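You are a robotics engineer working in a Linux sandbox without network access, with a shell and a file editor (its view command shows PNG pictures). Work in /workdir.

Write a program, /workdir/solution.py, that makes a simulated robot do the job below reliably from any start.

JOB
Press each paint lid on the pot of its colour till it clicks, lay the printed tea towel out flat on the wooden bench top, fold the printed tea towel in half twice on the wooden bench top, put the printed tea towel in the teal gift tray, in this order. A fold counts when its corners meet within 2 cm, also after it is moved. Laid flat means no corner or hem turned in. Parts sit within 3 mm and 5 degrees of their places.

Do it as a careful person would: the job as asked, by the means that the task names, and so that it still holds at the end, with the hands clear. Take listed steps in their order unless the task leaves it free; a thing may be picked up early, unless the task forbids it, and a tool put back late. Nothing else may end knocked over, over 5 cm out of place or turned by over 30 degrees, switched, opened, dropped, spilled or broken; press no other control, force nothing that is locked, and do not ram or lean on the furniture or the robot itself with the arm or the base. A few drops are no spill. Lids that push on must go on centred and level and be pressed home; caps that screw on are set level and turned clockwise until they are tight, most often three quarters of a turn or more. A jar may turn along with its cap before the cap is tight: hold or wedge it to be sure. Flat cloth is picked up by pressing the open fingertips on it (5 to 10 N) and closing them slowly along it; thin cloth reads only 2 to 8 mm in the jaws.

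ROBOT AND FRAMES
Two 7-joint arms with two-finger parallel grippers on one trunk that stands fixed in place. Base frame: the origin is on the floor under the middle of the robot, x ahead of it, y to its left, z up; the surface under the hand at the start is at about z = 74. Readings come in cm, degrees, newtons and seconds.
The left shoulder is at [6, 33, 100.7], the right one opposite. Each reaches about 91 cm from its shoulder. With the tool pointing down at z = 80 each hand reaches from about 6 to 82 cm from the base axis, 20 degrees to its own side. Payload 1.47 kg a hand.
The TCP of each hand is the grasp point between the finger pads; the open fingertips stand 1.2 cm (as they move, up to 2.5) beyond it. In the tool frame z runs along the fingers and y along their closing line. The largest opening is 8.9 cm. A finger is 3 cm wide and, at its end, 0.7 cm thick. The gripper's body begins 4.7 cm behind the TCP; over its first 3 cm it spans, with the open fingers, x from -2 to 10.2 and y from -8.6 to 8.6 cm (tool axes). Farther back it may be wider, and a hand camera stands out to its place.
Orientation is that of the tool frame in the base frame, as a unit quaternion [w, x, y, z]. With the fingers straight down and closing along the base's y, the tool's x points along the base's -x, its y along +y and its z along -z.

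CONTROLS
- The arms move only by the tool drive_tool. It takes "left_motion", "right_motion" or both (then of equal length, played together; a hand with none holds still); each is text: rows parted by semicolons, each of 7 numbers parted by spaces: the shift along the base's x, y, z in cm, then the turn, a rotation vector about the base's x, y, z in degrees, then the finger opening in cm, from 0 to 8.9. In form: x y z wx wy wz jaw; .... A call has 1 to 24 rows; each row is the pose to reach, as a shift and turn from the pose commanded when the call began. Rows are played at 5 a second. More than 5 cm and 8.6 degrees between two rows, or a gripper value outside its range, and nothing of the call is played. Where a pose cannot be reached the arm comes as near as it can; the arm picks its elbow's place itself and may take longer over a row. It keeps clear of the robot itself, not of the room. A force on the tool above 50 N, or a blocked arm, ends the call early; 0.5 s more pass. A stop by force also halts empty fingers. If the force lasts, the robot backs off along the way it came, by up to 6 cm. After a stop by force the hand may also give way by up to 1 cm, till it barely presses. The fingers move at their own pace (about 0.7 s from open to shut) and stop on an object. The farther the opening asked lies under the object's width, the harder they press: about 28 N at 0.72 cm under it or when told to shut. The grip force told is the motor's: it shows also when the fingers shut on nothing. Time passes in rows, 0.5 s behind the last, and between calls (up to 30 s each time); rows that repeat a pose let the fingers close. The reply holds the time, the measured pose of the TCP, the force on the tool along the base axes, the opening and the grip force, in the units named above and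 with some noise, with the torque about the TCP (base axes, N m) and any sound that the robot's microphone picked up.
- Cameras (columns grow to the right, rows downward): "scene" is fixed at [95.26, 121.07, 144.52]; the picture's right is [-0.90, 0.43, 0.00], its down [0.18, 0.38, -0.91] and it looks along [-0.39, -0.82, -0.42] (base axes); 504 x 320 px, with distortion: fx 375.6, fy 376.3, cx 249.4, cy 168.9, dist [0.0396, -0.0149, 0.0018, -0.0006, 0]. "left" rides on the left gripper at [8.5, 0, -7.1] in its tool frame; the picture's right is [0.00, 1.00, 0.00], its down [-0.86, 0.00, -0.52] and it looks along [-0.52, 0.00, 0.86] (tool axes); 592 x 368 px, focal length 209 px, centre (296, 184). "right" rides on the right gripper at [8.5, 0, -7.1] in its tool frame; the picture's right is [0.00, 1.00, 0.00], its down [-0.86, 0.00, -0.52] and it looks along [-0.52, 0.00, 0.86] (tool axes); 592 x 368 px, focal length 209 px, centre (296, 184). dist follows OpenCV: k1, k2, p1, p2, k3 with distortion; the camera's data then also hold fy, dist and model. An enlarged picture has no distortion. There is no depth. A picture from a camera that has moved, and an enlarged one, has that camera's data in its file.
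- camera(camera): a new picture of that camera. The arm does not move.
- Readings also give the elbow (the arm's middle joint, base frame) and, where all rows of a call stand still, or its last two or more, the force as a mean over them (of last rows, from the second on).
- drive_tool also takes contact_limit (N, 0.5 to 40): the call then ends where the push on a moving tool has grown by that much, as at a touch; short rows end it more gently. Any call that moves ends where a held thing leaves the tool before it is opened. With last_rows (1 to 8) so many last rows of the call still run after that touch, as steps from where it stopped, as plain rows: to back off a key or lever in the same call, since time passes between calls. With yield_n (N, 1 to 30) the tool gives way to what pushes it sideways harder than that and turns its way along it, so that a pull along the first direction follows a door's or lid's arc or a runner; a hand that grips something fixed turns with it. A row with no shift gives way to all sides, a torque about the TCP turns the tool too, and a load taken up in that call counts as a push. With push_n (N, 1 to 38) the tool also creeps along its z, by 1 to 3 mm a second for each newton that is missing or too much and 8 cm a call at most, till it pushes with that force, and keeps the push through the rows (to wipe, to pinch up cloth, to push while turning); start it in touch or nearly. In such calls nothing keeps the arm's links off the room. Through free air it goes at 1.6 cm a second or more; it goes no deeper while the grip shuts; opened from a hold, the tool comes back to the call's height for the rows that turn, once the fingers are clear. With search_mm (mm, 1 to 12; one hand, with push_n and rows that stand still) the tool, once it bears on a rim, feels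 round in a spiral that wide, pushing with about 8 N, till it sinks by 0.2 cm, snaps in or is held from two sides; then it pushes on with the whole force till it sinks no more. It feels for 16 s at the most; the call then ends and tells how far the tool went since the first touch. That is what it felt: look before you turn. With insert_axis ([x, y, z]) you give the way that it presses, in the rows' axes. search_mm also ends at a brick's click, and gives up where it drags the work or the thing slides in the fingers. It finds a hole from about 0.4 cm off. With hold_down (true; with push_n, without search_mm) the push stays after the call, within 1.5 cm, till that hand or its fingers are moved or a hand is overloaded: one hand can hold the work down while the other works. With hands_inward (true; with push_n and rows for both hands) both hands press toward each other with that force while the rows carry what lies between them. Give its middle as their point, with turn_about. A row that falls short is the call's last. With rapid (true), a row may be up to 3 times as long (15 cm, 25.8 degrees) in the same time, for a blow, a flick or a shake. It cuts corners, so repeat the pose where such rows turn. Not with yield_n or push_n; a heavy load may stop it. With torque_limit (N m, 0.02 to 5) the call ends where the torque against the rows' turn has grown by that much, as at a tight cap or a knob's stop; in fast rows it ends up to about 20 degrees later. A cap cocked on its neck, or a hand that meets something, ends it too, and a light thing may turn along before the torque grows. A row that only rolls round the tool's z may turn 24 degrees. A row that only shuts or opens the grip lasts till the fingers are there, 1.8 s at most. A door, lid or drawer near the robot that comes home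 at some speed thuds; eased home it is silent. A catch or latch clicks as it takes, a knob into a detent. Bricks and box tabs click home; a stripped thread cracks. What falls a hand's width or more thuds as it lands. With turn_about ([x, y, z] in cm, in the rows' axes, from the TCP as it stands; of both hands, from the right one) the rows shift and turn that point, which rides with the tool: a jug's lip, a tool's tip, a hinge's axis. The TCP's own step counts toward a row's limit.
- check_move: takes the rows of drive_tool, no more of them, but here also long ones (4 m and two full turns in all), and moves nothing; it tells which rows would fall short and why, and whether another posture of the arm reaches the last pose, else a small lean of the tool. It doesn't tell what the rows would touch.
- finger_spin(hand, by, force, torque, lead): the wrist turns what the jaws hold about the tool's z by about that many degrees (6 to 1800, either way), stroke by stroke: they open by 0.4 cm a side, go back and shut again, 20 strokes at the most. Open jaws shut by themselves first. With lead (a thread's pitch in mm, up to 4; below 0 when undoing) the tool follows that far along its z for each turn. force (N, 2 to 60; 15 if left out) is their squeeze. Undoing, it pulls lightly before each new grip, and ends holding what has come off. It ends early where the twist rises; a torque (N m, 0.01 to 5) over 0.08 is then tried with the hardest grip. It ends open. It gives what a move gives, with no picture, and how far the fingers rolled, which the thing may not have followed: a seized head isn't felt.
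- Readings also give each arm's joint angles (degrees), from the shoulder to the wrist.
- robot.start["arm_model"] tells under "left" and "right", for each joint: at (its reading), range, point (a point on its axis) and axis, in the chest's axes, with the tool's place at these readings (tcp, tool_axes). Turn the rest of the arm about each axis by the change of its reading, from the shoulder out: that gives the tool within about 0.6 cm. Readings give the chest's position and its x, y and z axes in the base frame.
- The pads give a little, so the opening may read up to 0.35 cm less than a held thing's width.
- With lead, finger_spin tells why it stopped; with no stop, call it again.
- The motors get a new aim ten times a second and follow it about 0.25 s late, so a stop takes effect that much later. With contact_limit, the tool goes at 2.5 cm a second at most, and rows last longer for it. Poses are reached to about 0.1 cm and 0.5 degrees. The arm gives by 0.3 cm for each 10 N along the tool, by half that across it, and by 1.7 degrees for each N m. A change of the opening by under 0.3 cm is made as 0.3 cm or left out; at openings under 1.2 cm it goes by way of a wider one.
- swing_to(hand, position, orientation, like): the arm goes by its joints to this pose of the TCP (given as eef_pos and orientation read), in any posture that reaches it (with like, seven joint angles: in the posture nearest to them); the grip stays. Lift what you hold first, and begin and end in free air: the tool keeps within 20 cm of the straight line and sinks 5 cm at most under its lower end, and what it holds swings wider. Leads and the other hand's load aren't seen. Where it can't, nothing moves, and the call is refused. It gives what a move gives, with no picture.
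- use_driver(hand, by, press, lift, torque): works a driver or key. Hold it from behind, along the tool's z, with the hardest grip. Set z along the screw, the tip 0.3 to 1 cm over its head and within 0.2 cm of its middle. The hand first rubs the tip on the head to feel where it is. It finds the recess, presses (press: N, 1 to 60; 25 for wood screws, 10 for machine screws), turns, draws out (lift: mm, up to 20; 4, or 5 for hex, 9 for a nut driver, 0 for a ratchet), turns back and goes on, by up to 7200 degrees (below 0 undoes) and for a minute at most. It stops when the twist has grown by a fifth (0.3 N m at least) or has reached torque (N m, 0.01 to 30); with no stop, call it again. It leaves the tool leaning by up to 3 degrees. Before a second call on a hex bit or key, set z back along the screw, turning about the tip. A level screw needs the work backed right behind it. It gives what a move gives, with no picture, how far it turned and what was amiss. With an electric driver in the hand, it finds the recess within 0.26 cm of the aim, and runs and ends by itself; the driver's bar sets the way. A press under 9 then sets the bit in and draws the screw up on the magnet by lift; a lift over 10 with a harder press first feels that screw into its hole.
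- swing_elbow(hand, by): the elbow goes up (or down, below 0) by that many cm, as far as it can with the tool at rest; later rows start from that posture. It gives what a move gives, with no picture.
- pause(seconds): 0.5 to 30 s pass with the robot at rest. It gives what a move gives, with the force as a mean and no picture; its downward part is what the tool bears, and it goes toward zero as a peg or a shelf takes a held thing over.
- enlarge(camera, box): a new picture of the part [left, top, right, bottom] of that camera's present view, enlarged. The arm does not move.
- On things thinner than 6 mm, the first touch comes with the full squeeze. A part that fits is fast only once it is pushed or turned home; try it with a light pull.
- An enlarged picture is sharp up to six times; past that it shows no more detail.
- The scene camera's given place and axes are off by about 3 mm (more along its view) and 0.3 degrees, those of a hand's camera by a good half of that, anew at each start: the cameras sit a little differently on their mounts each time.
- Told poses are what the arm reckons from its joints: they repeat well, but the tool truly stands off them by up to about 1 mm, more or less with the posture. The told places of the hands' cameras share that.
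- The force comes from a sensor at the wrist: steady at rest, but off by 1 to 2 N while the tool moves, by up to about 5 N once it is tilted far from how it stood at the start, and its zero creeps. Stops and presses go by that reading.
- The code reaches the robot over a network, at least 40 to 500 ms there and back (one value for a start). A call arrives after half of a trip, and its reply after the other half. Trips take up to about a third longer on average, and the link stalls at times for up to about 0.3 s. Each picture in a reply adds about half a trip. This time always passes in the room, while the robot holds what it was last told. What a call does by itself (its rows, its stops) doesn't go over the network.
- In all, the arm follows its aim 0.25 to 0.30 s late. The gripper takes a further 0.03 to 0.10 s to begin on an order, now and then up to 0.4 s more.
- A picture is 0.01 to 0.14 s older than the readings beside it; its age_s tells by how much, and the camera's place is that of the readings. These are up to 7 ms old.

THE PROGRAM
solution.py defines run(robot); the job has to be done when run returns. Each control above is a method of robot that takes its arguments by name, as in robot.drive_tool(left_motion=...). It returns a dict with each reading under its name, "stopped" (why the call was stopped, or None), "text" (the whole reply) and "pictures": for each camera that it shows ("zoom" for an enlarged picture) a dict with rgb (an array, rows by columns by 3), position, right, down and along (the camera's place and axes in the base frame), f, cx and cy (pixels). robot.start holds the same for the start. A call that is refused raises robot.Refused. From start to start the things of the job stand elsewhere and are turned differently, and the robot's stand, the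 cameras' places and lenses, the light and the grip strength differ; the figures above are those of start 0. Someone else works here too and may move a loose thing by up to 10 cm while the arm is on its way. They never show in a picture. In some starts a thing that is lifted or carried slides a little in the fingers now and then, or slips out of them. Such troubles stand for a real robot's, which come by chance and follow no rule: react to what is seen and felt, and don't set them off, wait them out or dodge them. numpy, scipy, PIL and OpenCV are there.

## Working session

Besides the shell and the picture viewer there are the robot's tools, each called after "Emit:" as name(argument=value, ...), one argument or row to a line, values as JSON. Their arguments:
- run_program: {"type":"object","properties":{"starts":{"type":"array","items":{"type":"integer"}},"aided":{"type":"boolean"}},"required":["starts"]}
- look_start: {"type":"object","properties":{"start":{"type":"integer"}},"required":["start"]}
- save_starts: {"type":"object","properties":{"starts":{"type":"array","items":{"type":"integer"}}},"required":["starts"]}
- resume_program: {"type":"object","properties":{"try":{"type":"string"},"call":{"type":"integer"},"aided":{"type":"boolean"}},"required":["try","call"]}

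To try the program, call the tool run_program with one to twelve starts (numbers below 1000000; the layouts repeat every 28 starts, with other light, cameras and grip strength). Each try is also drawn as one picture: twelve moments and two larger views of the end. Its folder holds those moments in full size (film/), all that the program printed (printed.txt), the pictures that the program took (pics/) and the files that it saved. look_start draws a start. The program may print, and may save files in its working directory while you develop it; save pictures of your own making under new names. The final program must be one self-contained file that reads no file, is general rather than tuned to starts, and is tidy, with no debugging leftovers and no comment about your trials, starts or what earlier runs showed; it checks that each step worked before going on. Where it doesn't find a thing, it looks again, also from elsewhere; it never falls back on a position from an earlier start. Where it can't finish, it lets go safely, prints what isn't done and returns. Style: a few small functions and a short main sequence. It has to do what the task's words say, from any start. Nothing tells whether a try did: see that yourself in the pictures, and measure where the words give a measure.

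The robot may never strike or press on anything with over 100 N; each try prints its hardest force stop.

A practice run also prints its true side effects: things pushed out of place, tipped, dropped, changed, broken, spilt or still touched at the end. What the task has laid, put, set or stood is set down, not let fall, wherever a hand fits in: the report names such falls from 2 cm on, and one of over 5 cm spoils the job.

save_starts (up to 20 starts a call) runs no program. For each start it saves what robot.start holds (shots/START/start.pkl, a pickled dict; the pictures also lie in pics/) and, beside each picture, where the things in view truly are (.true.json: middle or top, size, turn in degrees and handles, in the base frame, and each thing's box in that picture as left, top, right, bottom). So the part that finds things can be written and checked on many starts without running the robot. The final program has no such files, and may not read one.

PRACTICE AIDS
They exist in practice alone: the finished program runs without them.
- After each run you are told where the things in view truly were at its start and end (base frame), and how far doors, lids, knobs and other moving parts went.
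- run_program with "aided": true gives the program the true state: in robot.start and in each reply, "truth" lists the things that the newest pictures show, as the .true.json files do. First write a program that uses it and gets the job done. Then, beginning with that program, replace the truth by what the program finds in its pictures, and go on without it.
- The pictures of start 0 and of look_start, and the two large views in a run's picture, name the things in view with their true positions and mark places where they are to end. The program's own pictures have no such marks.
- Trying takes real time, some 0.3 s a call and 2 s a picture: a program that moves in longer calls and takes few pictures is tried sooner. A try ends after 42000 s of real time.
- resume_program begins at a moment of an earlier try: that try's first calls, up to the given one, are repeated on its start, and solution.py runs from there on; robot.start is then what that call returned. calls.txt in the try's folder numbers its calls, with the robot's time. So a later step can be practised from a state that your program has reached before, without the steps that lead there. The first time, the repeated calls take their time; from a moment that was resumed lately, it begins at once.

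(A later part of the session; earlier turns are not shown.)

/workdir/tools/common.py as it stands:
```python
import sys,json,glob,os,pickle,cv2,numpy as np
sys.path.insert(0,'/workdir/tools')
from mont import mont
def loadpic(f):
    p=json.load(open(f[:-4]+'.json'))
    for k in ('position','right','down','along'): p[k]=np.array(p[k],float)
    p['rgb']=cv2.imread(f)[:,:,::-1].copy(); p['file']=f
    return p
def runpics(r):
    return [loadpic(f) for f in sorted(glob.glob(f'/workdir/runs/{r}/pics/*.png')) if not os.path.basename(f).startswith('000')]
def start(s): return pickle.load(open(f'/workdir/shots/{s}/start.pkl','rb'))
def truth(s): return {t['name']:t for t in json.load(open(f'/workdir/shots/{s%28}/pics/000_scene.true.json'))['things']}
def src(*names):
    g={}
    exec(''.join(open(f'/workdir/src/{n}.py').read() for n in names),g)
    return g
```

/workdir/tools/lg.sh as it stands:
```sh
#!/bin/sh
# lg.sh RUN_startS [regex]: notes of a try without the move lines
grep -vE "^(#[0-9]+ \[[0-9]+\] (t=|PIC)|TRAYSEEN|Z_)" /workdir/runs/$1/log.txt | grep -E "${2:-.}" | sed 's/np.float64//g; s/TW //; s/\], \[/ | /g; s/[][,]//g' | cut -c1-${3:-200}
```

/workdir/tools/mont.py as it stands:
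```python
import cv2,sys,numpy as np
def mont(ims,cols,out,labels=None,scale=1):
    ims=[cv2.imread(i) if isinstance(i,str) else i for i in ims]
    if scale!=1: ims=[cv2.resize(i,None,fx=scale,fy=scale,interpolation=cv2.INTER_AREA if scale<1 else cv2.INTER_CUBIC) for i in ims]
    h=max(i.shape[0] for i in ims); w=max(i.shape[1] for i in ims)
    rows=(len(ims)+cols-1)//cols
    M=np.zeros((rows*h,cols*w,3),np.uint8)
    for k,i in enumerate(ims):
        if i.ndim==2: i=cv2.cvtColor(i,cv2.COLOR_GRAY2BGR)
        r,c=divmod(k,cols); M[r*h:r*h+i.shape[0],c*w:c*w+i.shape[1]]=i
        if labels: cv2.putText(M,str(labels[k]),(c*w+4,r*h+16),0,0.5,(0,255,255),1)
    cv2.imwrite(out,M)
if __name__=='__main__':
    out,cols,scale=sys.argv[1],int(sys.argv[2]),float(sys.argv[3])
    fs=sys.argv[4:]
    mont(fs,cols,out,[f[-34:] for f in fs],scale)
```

View /workdir/tmp/a.png

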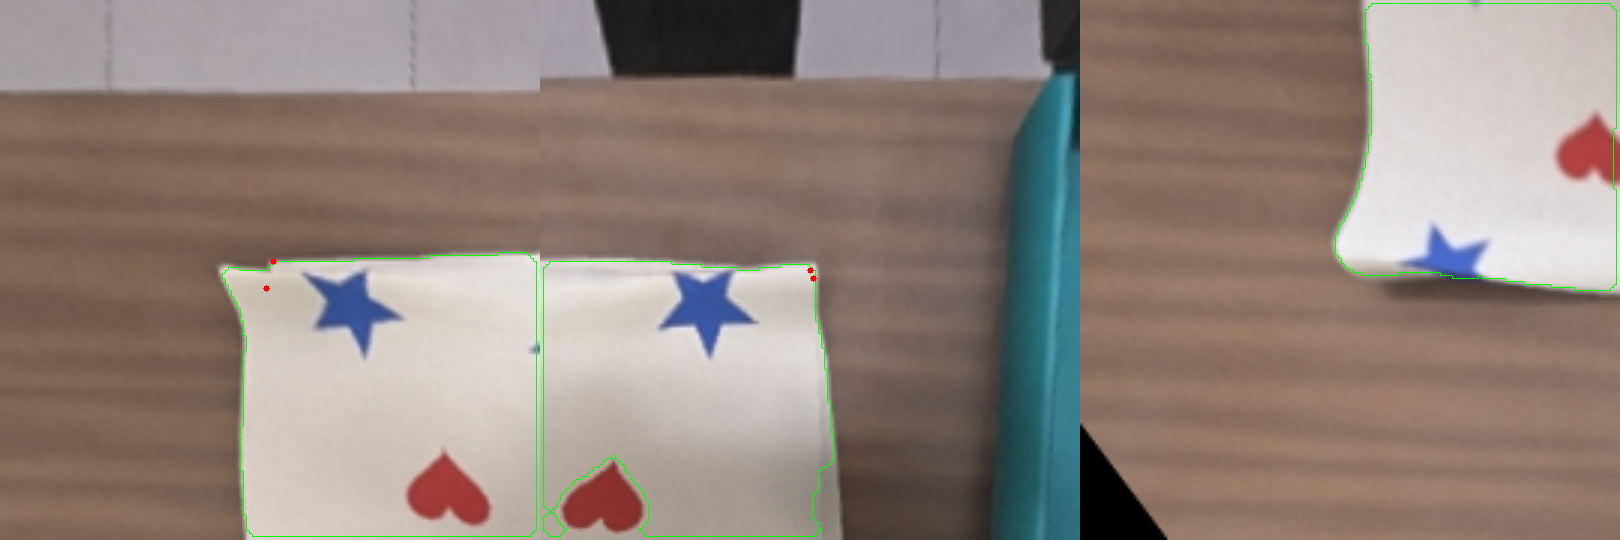

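```bash
cd /workdir && for s in 113 116 119 125 132 136 137 139 141 144 160 165; do echo "== $s"; tools/lg.sh 025_start$s "SETBACK|VIEW_flat|NOTE|Error" 110 | head -12; done
```

```text
== 113
VIEW_flat 0 False None 0.32 (81.7 43.6 0.1) (74.3 42.7 0.1) (78.6 38.8 0.8) (80.2 42.9 1.3) xy 7.5 xyz 7.5 ope
NOTE U30.7/6.7/0.12
VIEW_flat 1 False 90.0 0.95 (36.4 -27.3 0.1) (38.0 7.9 0.1) (85.6 5.0 0.3) (86.0 -25.6 0.7) xy 58.9 xyz 58.9 o
NOTE U30.9/4.4/-0.01
VIEW_flat 2 False 90.0 0.97 (82.1 -26.1 0.7) (82.7 8.4 0.4) (38.3 8.2 0.5) (39.1 -26.5 0.1) xy 55.8 xyz 55.8 o
NOTE U30.9/3.2/-0.01
VIEW_flat 3 False 90.0 0.97 (38.7 -28.2 0.1) (37.8 6.9 0.1) (82.4 8.5 0.9) (82.0 -26.1 0.3) xy 57.1 xyz 57.1 o
NOTE U30.9/3.7/-0.01
VIEW_flat 4 False False 0.98 (82.6 -27.0 0.6) (82.5 7.7 0.3) (38.0 8.4 0.1) (38.5 -26.9 0.1) xy 56.9 xyz 56.9 
NOTE U33.3/1.9/-0.04
VIEW_flat 5 False 90.0 0.94 (35.0 -24.6 0.1) (37.8 10.5 0.3) (83.5 7.4 0.1) (83.9 -24.5 0.8) xy 58.1 xyz 58.1 
    raise TimeoutError("late")
== 116
VIEW_flat 0 False None 0.39 (72.5 37.9 0.1) (65.1 37.4 0.1) (69.1 33.1 0.7) (71.0 37.3 1.3) xy 7.4 xyz 7.4 ope
NOTE U29.7/4.0/-0.10
VIEW_flat 1 False 90.0 0.97 (33.2 -31.5 0.1) (34.3 3.6 0.1) (75.2 2.4 1.1) (77.9 -30.5 1.7) xy 55.4 xyz 55.4 o
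NOTE U30.9/1.8/0.00
VIEW_flat 2 False 90.0 0.99 (76.7 -31.7 0.3) (78.6 3.1 0.3) (34.1 2.7 0.7) (34.7 -31.6 0.1) xy 56.0 xyz 56.0 o
NOTE U30.9/4.1/0.02
VIEW_flat 3 False 90.0 1.01 (32.9 -33.2 0.1) (32.9 2.2 0.1) (77.1 1.6 1.7) (77.3 -31.0 1.8) xy 56.3 xyz 56.3 o
NOTE U30.9/1.5/-0.01
VIEW_flat 4 False False 1.0 (77.3 -32.0 0.3) (78.4 3.2 0.3) (33.9 3.2 0.7) (34.5 -31.4 0.1) xy 55.9 xyz 55.9 o
NOTE U33.3/0.4/0.02
VIEW_flat 5 False None 0.81 (47.6 -40.9 1.6) (80.3 -34.2 0.1) (84.7 3.1 1.0) (55.8 7.5 0.1) xy 57.6 xyz 57.6 o
    raise TimeoutError("late")
== 119
VIEW_flat 0 False None 0.22 (73.3 24.8 0.1) (66.1 23.2 0.1) (70.7 19.8 0.8) (71.8 24.1 1.3) xy 7.4 xyz 7.4 ope
NOTE U32.1/8.0/-0.18
VIEW_flat 1 False 90.0 0.97 (33.0 -42.5 0.3) (33.4 -7.2 0.1) (75.7 -8.2 0.1) (81.9 -40.3 0.1) xy 58.7 xyz 58.7
NOTE U30.9/3.0/0.01
VIEW_flat 2 False 90.0 1.0 (77.5 -41.3 0.5) (75.8 -6.7 0.7) (33.8 -7.6 1.0) (34.8 -42.4 0.1) xy 55.2 xyz 55.2 
NOTE U30.9/2.3/-0.01
VIEW_flat 3 False 90.0 1.0 (34.3 -46.4 0.1) (31.1 -11.3 0.1) (75.2 -7.2 2.3) (77.5 -40.8 0.3) xy 56.7 xyz 56.7
NOTE U30.9/4.0/0.01
VIEW_flat 4 False False 1.0 (77.7 -41.3 0.4) (77.8 -6.2 0.4) (33.0 -7.4 0.1) (34.4 -42.2 0.1) xy 56.4 xyz 56.4
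NOTE U33.0/4.7/0.01
VIEW_flat 5 False None 0.6 (33.9 -34.6 0.1) (43.8 -15.2 0.1) (77.4 -7.6 0.4) (81.6 -40.3 0.1) xy 51.2 xyz 51.2
    raise TimeoutError("late")
== 125
VIEW_flat 0 False None 0.22 (66.8 48.2 0.1) (59.8 46.1 0.1) (64.6 43.0 0.8) (65.5 47.3 1.3) xy 7.3 xyz 7.3 ope
SETBACK the fingers did not get the towel 'flatten' 'take_diagonal' 'trail' 'take_anywhere'
VIEW_flat 0 False None 0.29 (44.7 2.3 2.3) (52.5 7.4 0.4) (65.1 21.6 0.6) (52.8 25.7 0.5) xy 28.1 xyz 28.1 ope
SETBACK the fingers did not get the corner 'flatten' 'take_ear'
VIEW_flat 0 False None 0.34 (23.6 -20.8 0.3) (38.1 -3.5 1.4) (26.5 19.3 0.1) (34.2 9.4 0.6) xy 40.2 xyz 40.2 o
NOTE U32.1/7.4/-0.03
VIEW_flat 1 False 90.0 0.96 (29.6 -16.1 0.3) (31.2 18.7 0.1) (74.6 17.6 1.0) (74.0 -16.2 0.6) xy 56.2 xyz 56.2
NOTE U30.9/3.0/-0.01
VIEW_flat 2 True 90.0 1.05 (79.3 -17.2 0.1) (78.3 17.5 1.6) (29.9 18.2 0.6) (29.8 -16.9 0.1) xy 60.8 xyz 60.8 
SETBACK the lower half is out of shape 'second_fold'
VIEW_flat 0 False None 0.35 (46.6 14.6 0.1) (52.3 19.7 2.4) (57.9 -7.4 3.5) (48.2 -6.9 0.8) xy 27.7 xyz 27.7 o
    raise TimeoutError("late")
== 132
VIEW_flat 0 False None 0.21 (67.8 36.0 0.1) (60.4 36.1 0.1) (64.1 31.7 0.8) (66.2 35.6 1.3) xy 7.4 xyz 7.4 ope
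NOTE U31.6/9.7/0.19
VIEW_flat 1 True 90.0 1.0 (30.2 -26.6 0.1) (32.5 6.0 3.1) (79.3 8.0 0.5) (76.9 -24.2 0.1) xy 60.1 xyz 60.1 ope
== 136
VIEW_flat 0 False None 0.4 (67.9 40.7 0.1) (60.5 40.2 0.1) (64.6 36.1 0.8) (66.4 40.2 1.3) xy 7.4 xyz 7.4 open
SETBACK the fingers did not get the corner 'flatten' 'take_ear'
VIEW_flat 0 False None 0.27 (24.1 -30.1 0.1) (42.1 -23.4 1.6) (28.1 0.7 1.4) (38.1 3.3 0.3) xy 36.2 xyz 36.2 o
SETBACK the fingers did not get the corner 'flatten' 'take_ear'
VIEW_flat 0 False None 0.29 (25.8 6.6 0.3) (50.0 -10.1 0.1) (31.2 -40.0 3.2) (35.4 -10.1 0.4) xy 46.9 xyz 47.0
NOTE U30.1/4.7/0.06
VIEW_flat 1 False 90.0 0.92 (79.5 3.1 0.1) (78.0 -26.6 0.1) (29.2 -26.1 0.3) (33.9 8.5 0.1) xy 58.2 xyz 58.2 o
    raise TimeoutError("late")
TimeoutError: late
== 137
VIEW_flat 0 False None 0.31 (81.1 53.0 0.1) (73.7 52.6 0.1) (77.7 48.5 0.8) (79.5 52.5 1.3) xy 7.4 xyz 7.4 ope
SETBACK a hand fell short 'flatten' 'take_diagonal' 'trail' 'take_anywhere' 'pinch' 'carry'
VIEW_flat 0 False None 0.29 (51.5 7.0 0.2) (62.1 4.0 2.2) (71.9 8.1 2.4) (61.4 11.5 0.2) xy 20.4 xyz 20.5 open
SETBACK a hand fell short 'flatten' 'take_diagonal' 'trail' 'take_anywhere' 'pinch' 'carry'
VIEW_flat 0 False None 0.29 (51.5 7.0 0.2) (62.1 4.0 2.2) (71.9 8.1 2.4) (61.4 11.5 0.2) xy 20.4 xyz 20.5 open
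SETBACK a hand fell short 'flatten' 'take_diagonal' 'trail' 'take_anywhere' 'pinch' 'carry'
VIEW_flat 0 False None 0.29 (51.5 7.0 0.2) (62.1 4.0 2.2) (71.9 8.1 2.4) (61.4 11.5 0.2) xy 20.4 xyz 20.5 open
SETBACK a hand fell short 'flatten' 'take_diagonal' 'trail' 'take_anywhere' 'pinch' 'carry'
== 139
VIEW_flat 0 False None 0.3 (80.6 41.1 0.1) (73.2 41.6 0.1) (76.7 36.9 0.8) (79.0 40.8 1.2) xy 7.4 xyz 7.4 open
SETBACK the fingers did not get the corner 'flatten' 'take_ear'
VIEW_flat 0 False None 0.36 (34.0 -32.3 0.1) (48.3 -17.0 0.3) (37.8 6.0 0.7) (46.8 -0.2 1.0) xy 38.5 xyz 38.5 
NOTE U29.0/4.1/0.02
VIEW_flat 1 False 90.0 0.82 (38.2 -23.0 0.1) (46.6 11.4 0.1) (85.4 6.1 1.2) (82.3 -25.3 0.1) xy 55.4 xyz 55.5 
NOTE U30.9/3.3/-0.01
VIEW_flat 2 False 90.0 0.96 (81.5 -26.9 0.3) (83.0 8.1 0.3) (39.0 7.2 0.7) (40.3 -27.5 1.1) xy 55.6 xyz 55.6 o
NOTE U30.9/1.4/-0.01
VIEW_flat 3 False 90.0 0.96 (37.5 -28.2 0.1) (37.7 7.2 0.1) (81.5 7.1 0.9) (81.0 -26.6 2.0) xy 56.4 xyz 56.4 o
NOTE U30.9/1.8/0.00
VIEW_flat 4 False False 0.97 (82.3 -27.6 0.3) (82.6 7.6 0.3) (38.6 6.9 0.7) (39.3 -27.9 0.7) xy 56.0 xyz 56.0 
NOTE U29.7/7.3/-0.01
== 141
VIEW_flat 0 False None 0.19 (81.7 43.6 0.1) (74.3 42.7 0.1) (78.6 38.8 0.8) (80.2 42.9 1.3) xy 7.5 xyz 7.5 ope
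NOTE U32.1/4.1/0.04
VIEW_flat 1 False 90.0 0.73 (39.2 -19.0 0.1) (53.1 12.0 0.1) (84.6 5.8 1.6) (87.0 -24.3 0.1) xy 51.7 xyz 51.8 
NOTE U30.9/7.0/0.02
VIEW_flat 2 False 90.0 0.94 (81.2 -26.2 0.6) (82.1 8.5 0.3) (39.2 5.3 0.7) (42.6 -28.8 0.1) xy 54.3 xyz 54.3 o
NOTE U30.9/2.5/0.00
VIEW_flat 3 False 90.0 0.96 (39.9 -29.1 0.4) (38.7 6.3 0.1) (80.5 7.5 0.7) (80.8 -25.5 0.6) xy 54.7 xyz 54.7 o
NOTE U30.9/2.3/0.02
VIEW_flat 4 True False 1.05 (86.8 -26.9 1.5) (87.4 8.0 1.6) (39.4 9.9 0.5) (38.4 -24.2 0.1) xy 60.0 xyz 60.0 o
== 144
VIEW_flat 0 False None 0.23 (72.5 37.9 0.1) (65.1 37.4 0.1) (69.1 33.1 0.7) (71.0 37.3 1.3) xy 7.4 xyz 7.4 ope
NOTE U33.3/2.6/-0.05
VIEW_flat 1 False 90.0 1.02 (33.0 -31.0 0.1) (34.4 4.0 0.1) (83.4 1.2 0.1) (82.5 -31.7 0.3) xy 59.9 xyz 59.9 o
NOTE U30.9/3.0/0.00
VIEW_flat 2 False 90.0 0.95 (76.8 -31.8 0.3) (77.0 3.2 0.5) (34.3 2.0 0.3) (35.4 -32.7 0.1) xy 54.9 xyz 55.0 o
NOTE U30.9/1.5/0.01
VIEW_flat 3 False 90.0 0.98 (32.8 -32.1 0.1) (33.8 3.2 0.1) (78.1 2.5 0.7) (76.9 -32.0 0.5) xy 57.0 xyz 57.0 o
NOTE U30.9/2.2/0.02
VIEW_flat 4 False False 1.0 (77.7 -31.8 0.3) (77.4 3.3 0.7) (33.1 3.6 0.2) (33.3 -31.6 0.1) xy 56.9 xyz 56.9 o
SETBACK the fingers did not get the corner 'flatten' 'take_ear'
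VIEW_flat 0 False None 0.37 (29.3 -38.2 2.9) (58.6 -26.6 1.4) (33.6 6.2 3.6) (47.8 -1.2 0.1) xy 44.6 xyz 44.6 
    raise TimeoutError("late")
== 160
VIEW_flat 0 False None 0.24 (67.8 36.0 0.1) (60.4 36.1 0.1) (64.1 31.7 0.8) (66.2 35.6 1.3) xy 7.4 xyz 7.4 ope
NOTE U29.7/4.6/-0.13
VIEW_flat 1 False 90.0 1.05 (29.2 -25.4 0.1) (30.3 9.3 0.1) (76.9 7.6 0.1) (78.4 -25.3 0.1) xy 59.3 xyz 59.3 o
NOTE U30.9/2.8/0.00
VIEW_flat 2 True 90.0 1.06 (80.7 -25.3 1.3) (78.2 9.0 1.8) (31.0 7.9 1.1) (32.3 -26.0 0.9) xy 59.8 xyz 59.8 op
== 165
VIEW_flat 0 False None 0.32 (81.1 53.0 0.1) (73.7 52.6 0.1) (77.7 48.5 0.8) (79.5 52.5 1.3) xy 7.4 xyz 7.4 ope
NOTE U31.5/8.9/0.15
VIEW_flat 1 False 90.0 0.87 (35.0 -13.8 0.3) (43.6 20.5 0.1) (84.4 15.1 0.6) (84.6 -16.7 0.6) xy 57.2 xyz 57.2
NOTE U30.9/4.2/0.00
VIEW_flat 2 False 90.0 1.0 (82.4 -18.9 1.4) (82.2 15.6 0.4) (39.3 16.8 0.6) (38.5 -18.2 0.1) xy 56.0 xyz 56.0 
NOTE U30.9/1.6/0.00
VIEW_flat 3 False 90.0 0.98 (38.5 -20.0 0.8) (38.1 15.2 0.1) (79.8 15.8 1.0) (81.2 -18.8 0.3) xy 54.9 xyz 54.9
NOTE U30.9/3.1/0.00
VIEW_flat 4 False False 1.0 (82.9 -19.0 0.6) (82.4 16.0 0.4) (38.9 16.1 0.7) (39.3 -19.1 0.1) xy 56.3 xyz 56.3
NOTE U30.2/6.6/0.11
VIEW_flat 5 False 90.0 0.92 (36.3 -15.1 0.1) (43.2 19.6 0.1) (85.2 14.8 1.3) (85.4 -17.9 1.5) xy 57.3 xyz 57.3
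    raise TimeoutError("late")
```

```bash
cd /workdir && grep -B6 -m1 "SETBACK a hand" runs/025_start137/log.txt | cut -c1-250; for r in 021; do for s in 23 30 41 43 52 55 57 60 63 74 76 81; do echo "== $s"; tools/lg.sh ${r}_start$s "SETBACK|VIEW_flat|NOTE|Error" 300 | sed -E 's/(VIEW_flat [0-9] \w+ \w+ [0-9.]+).*(open [0-9.]+).*/\1 \2/' | cut -c1-90 | head -9 | tr '\n' ';'; echo; done; done
```

```text
#15 [345] t=40.5  l n=2 [81.39, 20.38, 76.53, 180.0, 15.75, -2.87] F[-0.3, 0.2, 0.2] w0.22 j7=7 |   
#16 [374] t=42.4  l n=3 [81.41, 20.38, 83.61, 180.0, 15.87, -2.87] F[0.0, 0.2, 0.4] w3.53 j7=8 |   
#17 [384] t=45.4  l n=11 [47.96, 25.02, 115.87, 180.0, -0.23, 0.0] F[0.1, 0.0, -0.5] w8.89 j7=11 | r n=11 [51.45, 1.3, 96.97, 90.16, -0.32, -0.32] F[0.4, -0.1, -0.1] w8.89 j7=144 |   
#18 [386] PIC 4 right [[51.5, 7.0, 74.2], [62.1, 4.0, 76.2], [71.9, 8.1, 76.4], [61.4, 11.5, 74.2]] 0.27 78.7
FETCHED TW (51.5 7.0 0.2) (62.1 4.0 2.2) (71.9 8.1 2.4) (61.4 11.5 0.2) xy 20.4 xyz 20.5 open 0.27 top 4.7
#19 [390] t=47.6  r n=7 [54.38, 7.51, 84.34, 110.68, 0.0, 0.0] F[-0.4, -0.3, -0.4] w3.96 j7=141 |   ['right hand out of reach, approached as far as the arm can: row 4 (row 4: joint 1 at its end (1 is at the shoulder); short by 2.4 cm and 3.0 degrees)
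SETBACK a hand fell short ['flatten', 'take_diagonal', 'trail', 'take_anywhere', 'pinch', 'carry']
== 23
VIEW_flat 0 False 0 0.23 open 0.21;SETBACK the fingers did not get the corner 'flatten' 'take_ear';VIEW_flat 0 False 0 0.46 open 0.45;NOTE U33.3/3.6/-0.01;VIEW_flat 1 False 2 0.99 open 0.95;VIEW_flat 2 True 2 1.05 open 1.0;
== 30
VIEW_flat 0 False 0 0.35 open 0.21;NOTE U33.3/8.7/-0.04;VIEW_flat 1 True 2 1.02 open 0.97;
== 41
VIEW_flat 0 False 0 0.23 open 0.21;NOTE U33.3/2.6/0.03;VIEW_flat 1 False 0 0.8 open 0.75;NOTE U32.1/6.5/0.00;VIEW_flat 2 False 0 0.84 open 0.85;NOTE U33.3/-0.1/-0.01;VIEW_flat 3 False 0 0.85 open 0.81;    raise TimeoutError("cap");TimeoutError: cap;
== 43
VIEW_flat 0 False 0 0.22 open 0.21;NOTE U33.3/10.1/-0.17;VIEW_flat 1 True 2 1.03 open 0.99;
== 52
VIEW_flat 0 False 0 0.36 open 0.21;NOTE U32.1/5.4/0.04;VIEW_flat 1 False 1 0.76 open 0.72;SETBACK the fingers did not get the corner 'flatten' 'take_ear';VIEW_flat 0 False 0 0.3 open 0.29;NOTE U28.2/10.1/-0.18;VIEW_flat 1 False 2 1.03 open 0.99;VIEW_flat 2 True 2 1.06 open 1.0;
== 55
VIEW_flat 0 False 0 0.31 open 0.21;NOTE U22.4/10.2/-0.15;VIEW_flat 1 False 0 0.72 open 0.69;NOTE U28.6/6.5/0.12;VIEW_flat 2 False 2 0.85 open 0.81;VIEW_flat 3 True 2 1.05 open 0.97;
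== 57
VIEW_flat 0 False 0 0.22 open 0.21;NOTE U28.5/5.8/-0.12;VIEW_flat 1 True 2 1.03 open 0.97;
== 60
VIEW_flat 0 False 0 0.34 open 0.21;NOTE U29.2/5.3/-0.12;VIEW_flat 1 True 2 1.04 open 0.99;
== 63
VIEW_flat 0 False 0 0.23 open 0.21;NOTE U30.7/5.7/0.13;VIEW_flat 1 False 1 0.88 open 0.84;NOTE U31.8/5.0/-0.09;VIEW_flat 2 False 2 0.81 open 0.77;SETBACK stopped in row 4 (right hand): the held thing left the tool; the commanded pose is;VIEW_flat 0 False 0 0.41 open 0.35;SETBACK the fingers did not get the corner 'flatten' 'take_ear';
== 74
VIEW_flat 0 False 0 0.33 open 0.21;SETBACK the fingers did not get the corner 'flatten' 'take_ear';VIEW_flat 0 False 0 0.37 open 0.38;SETBACK the fingers did not get the corner 'flatten' 'take_ear';
== 76
VIEW_flat 0 False 0 0.23 open 0.21;NOTE U32.1/9.2/-0.24;VIEW_flat 1 True 2 1.05 open 0.99;
== 81
VIEW_flat 0 False 0 0.3 open 0.21;NOTE U32.1/5.1/-0.09;VIEW_flat 1 True 2 1.06 open 1.0;
```

```bash
cd /workdir && grep -A8 -m1 "^#19" runs/025_start137/log.txt | cut -c1-700; for d in 025_start125 025_start136 025_start139 025_start144 021_start23 021_start74 021_start52; do echo "== $d"; tools/lg.sh $d "TIP|EARS|SETBACK|NOTE" 220; done
```

```text
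#19 [390] t=47.6  r n=7 [54.38, 7.51, 84.34, 110.68, 0.0, 0.0] F[-0.4, -0.3, -0.4] w3.96 j7=141 |   ['right hand out of reach, approached as far as the arm can: row 4 (row 4: joint 1 at its end (1 is at the shoulder); short by 2.4 cm and 3.0 degrees)']
SETBACK a hand fell short ['flatten', 'take_diagonal', 'trail', 'take_anywhere', 'pinch', 'carry']
#20 [393] t=48.7 swing_elbow l n=1 [47.99, 25.01, 115.95, 180.0, -0.34, 0.0] F[-0.4, -0.3, 0.2] w8.89 j7=11 | {'hand': 'left', 'by': 15}  ['left hand out of reach, approached as far as the arm can: row 1']
#21 [395] t=49.8 swing_elbow r n=1 [54.39, 7.5, 84.39, 110.68, 0.09, -0.07] F[-0.1, 0.3, -0.2] w3.96 j7=141 | {'hand': 'right', 'by': 15}  ['right hand out of reach, approached as far as the arm can: row 1']
#22 [400] t=51.4  l n=1 [47.99, 25.01, 115.95, 180.0, -0.34, 0.0] F[-0.1, 0.1, -0.1] w3.96 j7=11 | r n=1 [54.38, 7.5, 84.38, 110.68, 0.03, -0.16] F[-0.1, 0.2, -0.2] w3.96 j7=141 |   
#23 [403] t=52.4  l n=4 [47.98, 25.01, 115.96, 180.0, -0.34, 0.0] F[-0.2, -0.1, 0.0] w3.96 j7=11 | r n=4 [54.44, 7.29, 85.61, 110.2, 0.03, -0.16] F[-0.7, -0.1, -0.2] w3.96 j7=141 |   ['right hand out of reach, approached as far as the arm can: row 1 (row 1: joint 1 at its end (1 is at the shoulder); short by 2.4 cm and 0.0 degrees)']
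#24 [408] t=54.6  l n=7 [48.01, 25.02, 115.94, 180.0, 0.11, 0.23] F[0.1, 0.0, 0.1] w8.89 j7=11 | r n=7 [58.41, -8.06, 112.1, 90.0, 1.94, 1.3] F[0.1, 0.5, -0.3] w8.89 j7=139 |   
#25 [409] PIC 5 left [[51.5, 7.0, 74.2], [62.1, 4.0, 76.2], [71.9, 8.1, 76.4], [61.4, 11.5, 74.2]] 0.27 78.7
TRAYSEEN [45.05, 37.39] [22.4, 29.79] 1.82 [44.9, 37.5, 74.4] -88.0
== 025_start125
SETBACK the fingers did not get the towel 'flatten' 'take_diagonal' 'trail' 'take_anywhere'
TIP 3.0 49.84  0.25 4.0 20.3 38.6 28.6 37.9 25.9 1.0 12.7
EARS 45.34 15.69 16.44  36.0 20.5 1.1 8.4 42.5 20.6 18.0 12.9
SETBACK the fingers did not get the corner 'flatten' 'take_ear'
TIP 3.0 45.11  0.31 3.4 23.9 33.5 36.8 31.2 30.6 0.6 33.7
EARS 57.84 4.9 29.69 (58.0 5.0 (0.0) -8) 30.6 28.3 1.1 30.1 40.4 15.3 29.1 0.5
NOTE U32.1/7.4/-0.03
NOTE U30.9/3.0/-0.01
SETBACK the lower half is out of shape 'second_fold'
== 025_start136
TIP 3.0 42.04  0.2 6.5 17.4 33.2 33.0 42.6 30.1 6.2 13.8
EARS 41.05 -1.94 13.42  34.8 30.6 4.4 10.0 32.9 21.5 13.8 6.0
SETBACK the fingers did not get the corner 'flatten' 'take_ear'
TIP 3.0 41.77 (55.8 -8.3 (0.49)) 0.48 4.3 17.5 41.0 34.4 38.0 36.5 0.7 6.7
TIP 3.0 51.38 (29.4 -8.3 (0.0)) (39.9 -1.6 (0.83)) 0.24 43.5 30.2 2.4 20.8 0.7 16.5 43.8 27.0
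EARS 51.41 -6.45 25.8  1.7 26.4 46.4 18.3 27.7 0.3 39.3 16.3
EARS 47.81 0.55 19.67  1.7 27.0 46.4 18.1 21.8 10.9 43.9 16.4
SETBACK the fingers did not get the corner 'flatten' 'take_ear'
TIP 3.0 44.37 (35.9 -11.1 (0.76)) 0.2 38.1 33.0 10.8 19.1 0.8 5.7 30.4 24.6
EARS 54.56 -3.76 26.54 (35.9 3.7 (0.84) -280) 0.6 27.2 26.9 23.0 26.4 0.4 28.6 23.7
NOTE U30.1/4.7/0.06
== 025_start139
TIP 3.0 52.44 (35.6 -19.0 (0.46)) 0.2 3.4 22.7 41.5 33.7 38.9 27.0 0.4 10.7
EARS 56.88 2.4 19.27  36.8 23.9 0.6 10.6 41.6 21.2 20.3 10.4
SETBACK the fingers did not get the corner 'flatten' 'take_ear'
TIP 3.0 52.22  0.25 3.7 29.4 41.8 34.4 40.1 41.2 1.5 9.8
EARS 62.48 -4.01 26.12 (44.0 4.4 (0.02) -167) 38.0 41.4 1.0 26.5 41.5 23.1 26.9 0.5
EARS 62.28 -5.41 26.41 (43.8 3.9 (0.74) -156) 38.0 41.4 1.0 26.9 40.4 21.7 27.2 0.5
NOTE U29.0/4.1/0.02
NOTE U30.9/3.3/-0.01
NOTE U30.9/1.4/-0.01
NOTE U30.9/1.8/0.00
TIP 3.0 53.19  0.2 0.8 29.7 46.3 35.2 44.8 26.5 1.6 17.6
EARS 63.43 -3.58 27.39  45.4 45.1 0.6 27.8 44.0 24.1 28.1 0.6
NOTE U29.7/7.3/-0.01
== 025_start144
TIP 3.0 54.52  0.25 1.9 20.3 47.5 37.5 48.5 31.2 1.9 13.2
EARS 61.43 -8.62 31.5 (61.8 -8.9 (0.0) -12) 48.0 41.9 2.3 32.3 45.7 21.0 31.0 0.5
NOTE U33.3/2.6/-0.05
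NOTE U30.9/3.0/0.00
NOTE U30.9/1.5/0.01
NOTE U30.9/2.2/0.02
TIP 3.0 48.78  0.25 1.9 26.4 39.0 34.4 40.9 33.7 4.7 8.2
EARS 51.87 -0.78 19.18 (58.5 -27.0 (0.51) -323) 40.2 38.5 3.4 15.9 43.8 26.7 21.1 4.1
SETBACK the fingers did not get the corner 'flatten' 'take_ear'
== 021_start23
TIP 3.0 51.8 (35.2 -13.9 (0.39)) 0.23 2.2 21.9 39.6 31.6 37.7 29.0 0.6 11.3
EARS 55.29 13.4 18.2 (65.8 -16.5 (0.36) 20) 34.3 41.3 1.2 8.8 39.7 31.7 19.1 11.5
SETBACK the fingers did not get the corner 'flatten' 'take_ear'
TIP 3.0 54.71  0.2 43.2 36.2 2.7 21.4 0.1 11.9 40.6 30.9
EARS 67.09 4.99 31.44 (67.3 5.5 (0.0) -6) 0.2 32.1 36.6 43.6 32.0 0.4 40.3 23.4
NOTE U33.3/3.6/-0.01
== 021_start74
TIP 3.0 38.71 (62.1 -16.2 (0.0)) (52.9 -38.5 (0.49)) 0.48 2.2 4.0 37.3 27.4 34.0 38.4 11.2 14.6
TIP 3.0 47.0  1.12 39.1 39.2 14.4 12.7 2.3 0.3 37.8 29.6
EARS 45.63 -8.4 8.1  6.3 0.8 38.8 30.5 6.2 8.6 39.5 31.7
SETBACK the fingers did not get the corner 'flatten' 'take_ear'
TIP 3.0 38.22  0.32 34.4 35.3 11.5 6.0 1.0 0.9 32.0 29.6
TIP 3.0 49.52 (46.0 -45.2 (0.17)) (62.5 -42.7 (0.47)) 0.24 1.8 16.3 42.2 30.7 40.7 28.7 0.6 20.3
EARS 54.04 -9.88 16.0  40.1 26.2 2.2 9.9 44.8 25.4 14.9 8.9
SETBACK the fingers did not get the corner 'flatten' 'take_ear'
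== 021_start52
TIP 3.0 46.57 (49.7 -23.6 (0.22)) 0.36 3.4 19.9 39.9 34.3 40.4 31.9 2.7 18.4
EARS 54.68 -5.27 27.63 (55.2 -5.6 (0.0) -11) 40.3 33.8 1.9 27.9 43.3 20.3 27.0 0.3
NOTE U32.1/5.4/0.04
TIP 3.0 50.63  0.15 4.4 27.9 41.3 38.0 42.1 20.2 5.9 7.3
EARS 43.38 5.32 14.45  38.7 18.9 4.1 14.1 40.9 13.3 12.5 2.7
SETBACK the fingers did not get the corner 'flatten' 'take_ear'
TIP 3.0 42.33 (44.0 1.2 (0.0)) 0.24 4.6 21.8 41.8 23.4 40.7 26.9 1.1 21.1
EARS 53.42 -6.2 26.93  34.4 25.4 1.5 26.0 36.0 11.3 28.7 3.7
NOTE U28.2/10.1/-0.18
```

```bash
cd /workdir && sed -n 17,22p runs/025_start137/calls.txt | cut -c1-300; cat tools/ik.py; python -c "
import sys; sys.path.insert(0,'tools')
from common import *
s=start(0)
for h in ('left','right'):
    for j in s['arm_model'][h]['joints'] if 'joints' in s['arm_model'][h] else s['arm_model'][h].items(): print(h,j)
for k in range(0,28):
    s=start(k); print(k, s['left_joint angles'], s['right_joint angles'])
"; grep -h -o "joint [0-9] at its end" runs/02[125]_*/log.txt | sort | uniq -c; grep -l "joint 1 at its end" runs/0[12]*/log.txt
```

```text
17 45.4 s drive_tool
18 45.6 s camera
19 47.6 s drive_tool
20 48.7 s swing_elbow
21 49.8 s swing_elbow
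22 51.4 s drive_tool
import sys; sys.path.insert(0,'/workdir/tools')
from common import *
from scipy.spatial.transform import Rotation as Rot
from scipy.optimize import least_squares
G=src('base')
S=start(0); M=S['arm_model']
def joints(h): return [dict(at=a,range=r,point=p,axis=x) for a,r,p,x in zip(*(M[h][k] for k in ('at','range','point','axis')))]
def fk(h,q):
    R=np.eye(3); t=np.zeros(3)
    for j,a in zip(joints(h),q):
        r=Rot.from_rotvec(np.array(j['axis'])*(a-j['at']),degrees=True).as_matrix(); p=np.array(j['point'])
        t=t+R@(p-r@p); R=R@r
    return R@np.array(M[h]['tcp'])+t+[0,0,100.73], R@np.array(M[h]['tool_axes']).T
def ik(h,p,q0=None):
    J=joints(h); lo,hi=np.array([j['range'] for j in J]).T
    q0=np.clip(q0 if q0 is not None else [0,0,0,110,0,70,0],lo+1,hi-1); T=G['tcp'](p); Rg=G['rotation'](p).as_matrix()
    def f(q):
        t,R=fk(h,q); return np.r_[t-T,20*Rot.from_matrix(R@Rg.T).as_rotvec(),1e-4*(q-q0)]
    r=least_squares(f,q0,bounds=(lo,hi),max_nfev=60); return r.x,np.linalg.norm(r.fun[:6])
if __name__=='__main__':
    print([j['range'] for j in joints('right')])
    for z in (74,85,100,115):
        for lean in (0,15,-15):
            print(z,lean,[(r,round(ik('right',G['pose']((6+r,-33),z,180,(lean,0)))[1],1)) for r in (10,13,16,19,22,25,28)])
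left ('at', [28.35, -3.34, 2.57, 114.79, 0.15, 68.55, -149.14])
left ('range', [[-175.0, 175.0], [-116.0, 118.0], [-175.0, 175.0], [-3.0, 181.0], [-175.0, 175.0], [-95.0, 178.0], [-175.0, 175.0]])
left ('point', [[6.0, 33.0, 0.0], [6.0, 33.0, 0.0], [4.5, 33.81, 29.25], [8.99, 31.12, 29.56], [38.78, 13.29, 24.24], [38.78, 13.29, 24.24], [45.3, 9.39, 14.54]])
left ('axis', [[0.0, 0.0, -1.0], [0.4749, 0.88, 0.0], [0.0512, -0.0277, -0.9983], [0.5139, 0.8578, 0.0026], [-0.7989, 0.4775, 0.3658], [0.5131, 0.8584, 0.0001], [0.0001, -0.0002, 1.0]])
left ('slides', [False, False, False, False, False, False, False])
left ('tcp', [45.3, 9.4, -0.44])
left ('tool_axes', [[-1.0, 0.0001, 0.0001], [0.0001, 1.0, 0.0002], [-0.0001, 0.0002, -1.0]])
right ('at', [73.64, -17.37, -61.55, 116.37, -15.93, 72.68, -162.05])
right ('range', [[-175.0, 175.0], [-116.0, 118.0], [-175.0, 175.0], [-3.0, 181.0], [-175.0, 175.0], [-95.0, 178.0], [-175.0, 175.0]])
right ('point', [[6.0, -33.0, 0.0], [6.0, -33.0, 0.0], [3.54, -41.39, 27.96], [8.64, -40.4, 28.71], [42.5, -31.59, 25.67], [42.5, -31.59, 25.67], [49.73, -29.23, 15.98]])
right ('axis', [[0.0, 0.0, 1.0], [-0.9595, 0.2816, 0.0], [-0.0841, -0.2864, 0.9544], [-0.2208, 0.9393, 0.2625], [0.9079, 0.2963, -0.2966], [-0.3101, 0.9507, 0.0004], [0.001, 0.0008, -1.0]])
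right ('slides', [False, False, False, False, False, False, False])
right ('tcp', [49.75, -29.22, 1.0])
right ('tool_axes', [[-1.0, -0.002, -0.001], [-0.002, 1.0, 0.0008], [0.001, 0.0008, -1.0]])
0 [28.4, -3.3, 2.6, 114.8, 0.2, 68.6, -149.1] [73.6, -17.4, -61.6, 116.4, -15.9, 72.7, -162.0]
1 [27.3, -6.0, 2.1, 111.9, 0.2, 74.2, -150.6] [78.4, -35.2, -43.8, 118.1, -23.5, 89.1, -139.3]
2 [36.7, -10.9, 2.5, 114.7, 0.6, 76.1, -140.8] [60.0, -42.2, -42.2, 127.2, -26.9, 87.1, -152.5]
3 [32.8, -9.6, 6.9, 113.6, 1.3, 75.9, -140.7] [72.3, -45.2, -41.2, 127.7, -27.9, 89.5, -139.2]
4 [49.6, -15.3, -10.9, 114.5, -2.9, 80.6, -140.4] [-74.5, -15.6, 14.8, 122.5, 4.1, 72.6, 118.6]
5 [73.1, -22.2, -42.9, 121.5, -15.4, 75.6, -143.7] [93.0, -37.1, -63.7, 123.5, -33.6, 77.4, -137.0]
6 [50.7, -14.7, -23.6, 120.3, -6.1, 73.3, -150.4] [66.0, -20.9, -37.1, 121.6, -12.9, 75.7, -146.6]
7 [30.9, 13.5, 13.2, 93.0, -3.2, 73.9, -135.3] [-62.2, -32.4, 25.1, 121.9, 13.1, 88.1, 139.0]
8 [76.4, -16.2, -45.9, 121.6, -12.2, 70.3, -144.0] [78.7, -34.5, -47.9, 127.7, -25.4, 78.4, -138.2]
9 [31.5, 13.4, 12.4, 94.0, -3.0, 72.9, -135.5] [-84.0, -15.1, 0.2, 121.9, 0.1, 73.3, 96.1]
10 [73.4, -21.6, -41.5, 114.4, -14.2, 82.4, -144.1] [64.4, -31.6, -37.1, 125.5, -18.6, 81.2, -145.5]
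11 [26.3, 4.9, 11.4, 98.5, -1.1, 76.6, -142.1] [-68.6, -15.2, 4.1, 113.7, 1.1, 81.5, 115.2]
12 [82.1, -33.8, -45.6, 114.8, -23.4, 90.2, -138.5] [65.1, -11.4, -35.4, 120.0, -7.0, 69.5, -147.2]
13 [49.3, -12.8, -21.1, 114.0, -4.7, 77.9, -150.5] [58.4, -24.4, -20.6, 119.4, -8.4, 83.7, -139.6]
14 [39.7, -13.5, -1.7, 114.7, -0.4, 78.7, -141.8] [74.5, -43.1, -41.3, 123.1, -26.7, 91.7, -139.2]
15 [81.7, -44.7, -46.3, 124.9, -30.4, 89.5, -134.6] [30.5, -4.5, 0.1, 110.9, 0.0, 73.6, -149.4]
16 [34.9, -8.2, 5.8, 110.5, 0.9, 77.5, -139.5] [-80.6, -14.6, -1.6, 125.4, -0.4, 69.2, 98.0]
17 [28.4, -1.2, 3.8, 114.3, 0.1, 66.9, -147.8] [67.7, -43.0, -40.5, 120.4, -26.4, 94.4, -146.6]
18 [30.8, 9.2, 9.9, 87.5, -1.6, 83.4, -139.2] [-60.9, -15.3, -1.8, 116.4, -0.5, 78.9, 117.5]
19 [33.0, -7.2, 8.1, 105.0, 1.0, 82.1, -139.1] [-73.1, -14.7, 10.9, 126.4, 2.9, 68.1, 116.4]
20 [33.3, -11.2, 5.3, 110.4, 1.0, 80.8, -141.7] [-67.2, -14.2, -1.1, 127.5, -0.3, 66.6, 111.9]
21 [15.7, 2.8, 14.5, 107.3, -0.8, 70.1, -149.6] [71.2, -33.8, -56.2, 127.0, -28.5, 75.3, -152.1]
22 [50.2, -9.3, -21.0, 116.3, -3.4, 72.5, -149.5] [76.6, -38.3, -44.9, 125.8, -26.1, 84.0, -138.4]
23 [90.4, -40.4, -65.0, 123.6, -36.8, 78.8, -140.0] [65.8, -23.9, -38.6, 126.6, -15.3, 73.1, -145.8]
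24 [39.9, -10.9, -13.0, 121.3, -2.6, 69.4, -151.9] [84.5, -50.0, -47.3, 119.2, -34.6, 98.0, -135.9]
25 [49.1, -12.5, -20.9, 113.0, -4.5, 78.8, -150.4] [66.2, -19.9, -37.8, 123.2, -12.6, 73.1, -146.2]
26 [51.2, -9.3, -22.7, 122.3, -3.7, 66.3, -149.8] [80.5, -31.9, -46.9, 120.8, -22.9, 82.7, -138.6]
27 [49.8, -15.8, -11.3, 112.4, -3.1, 83.1, -140.8] [74.8, -28.3, -63.9, 120.3, -26.2, 74.7, -158.8]
     12 joint 1 at its end
     16 joint 4 at its end
runs/022_start102/log.txt
runs/025_start137/log.txt
```

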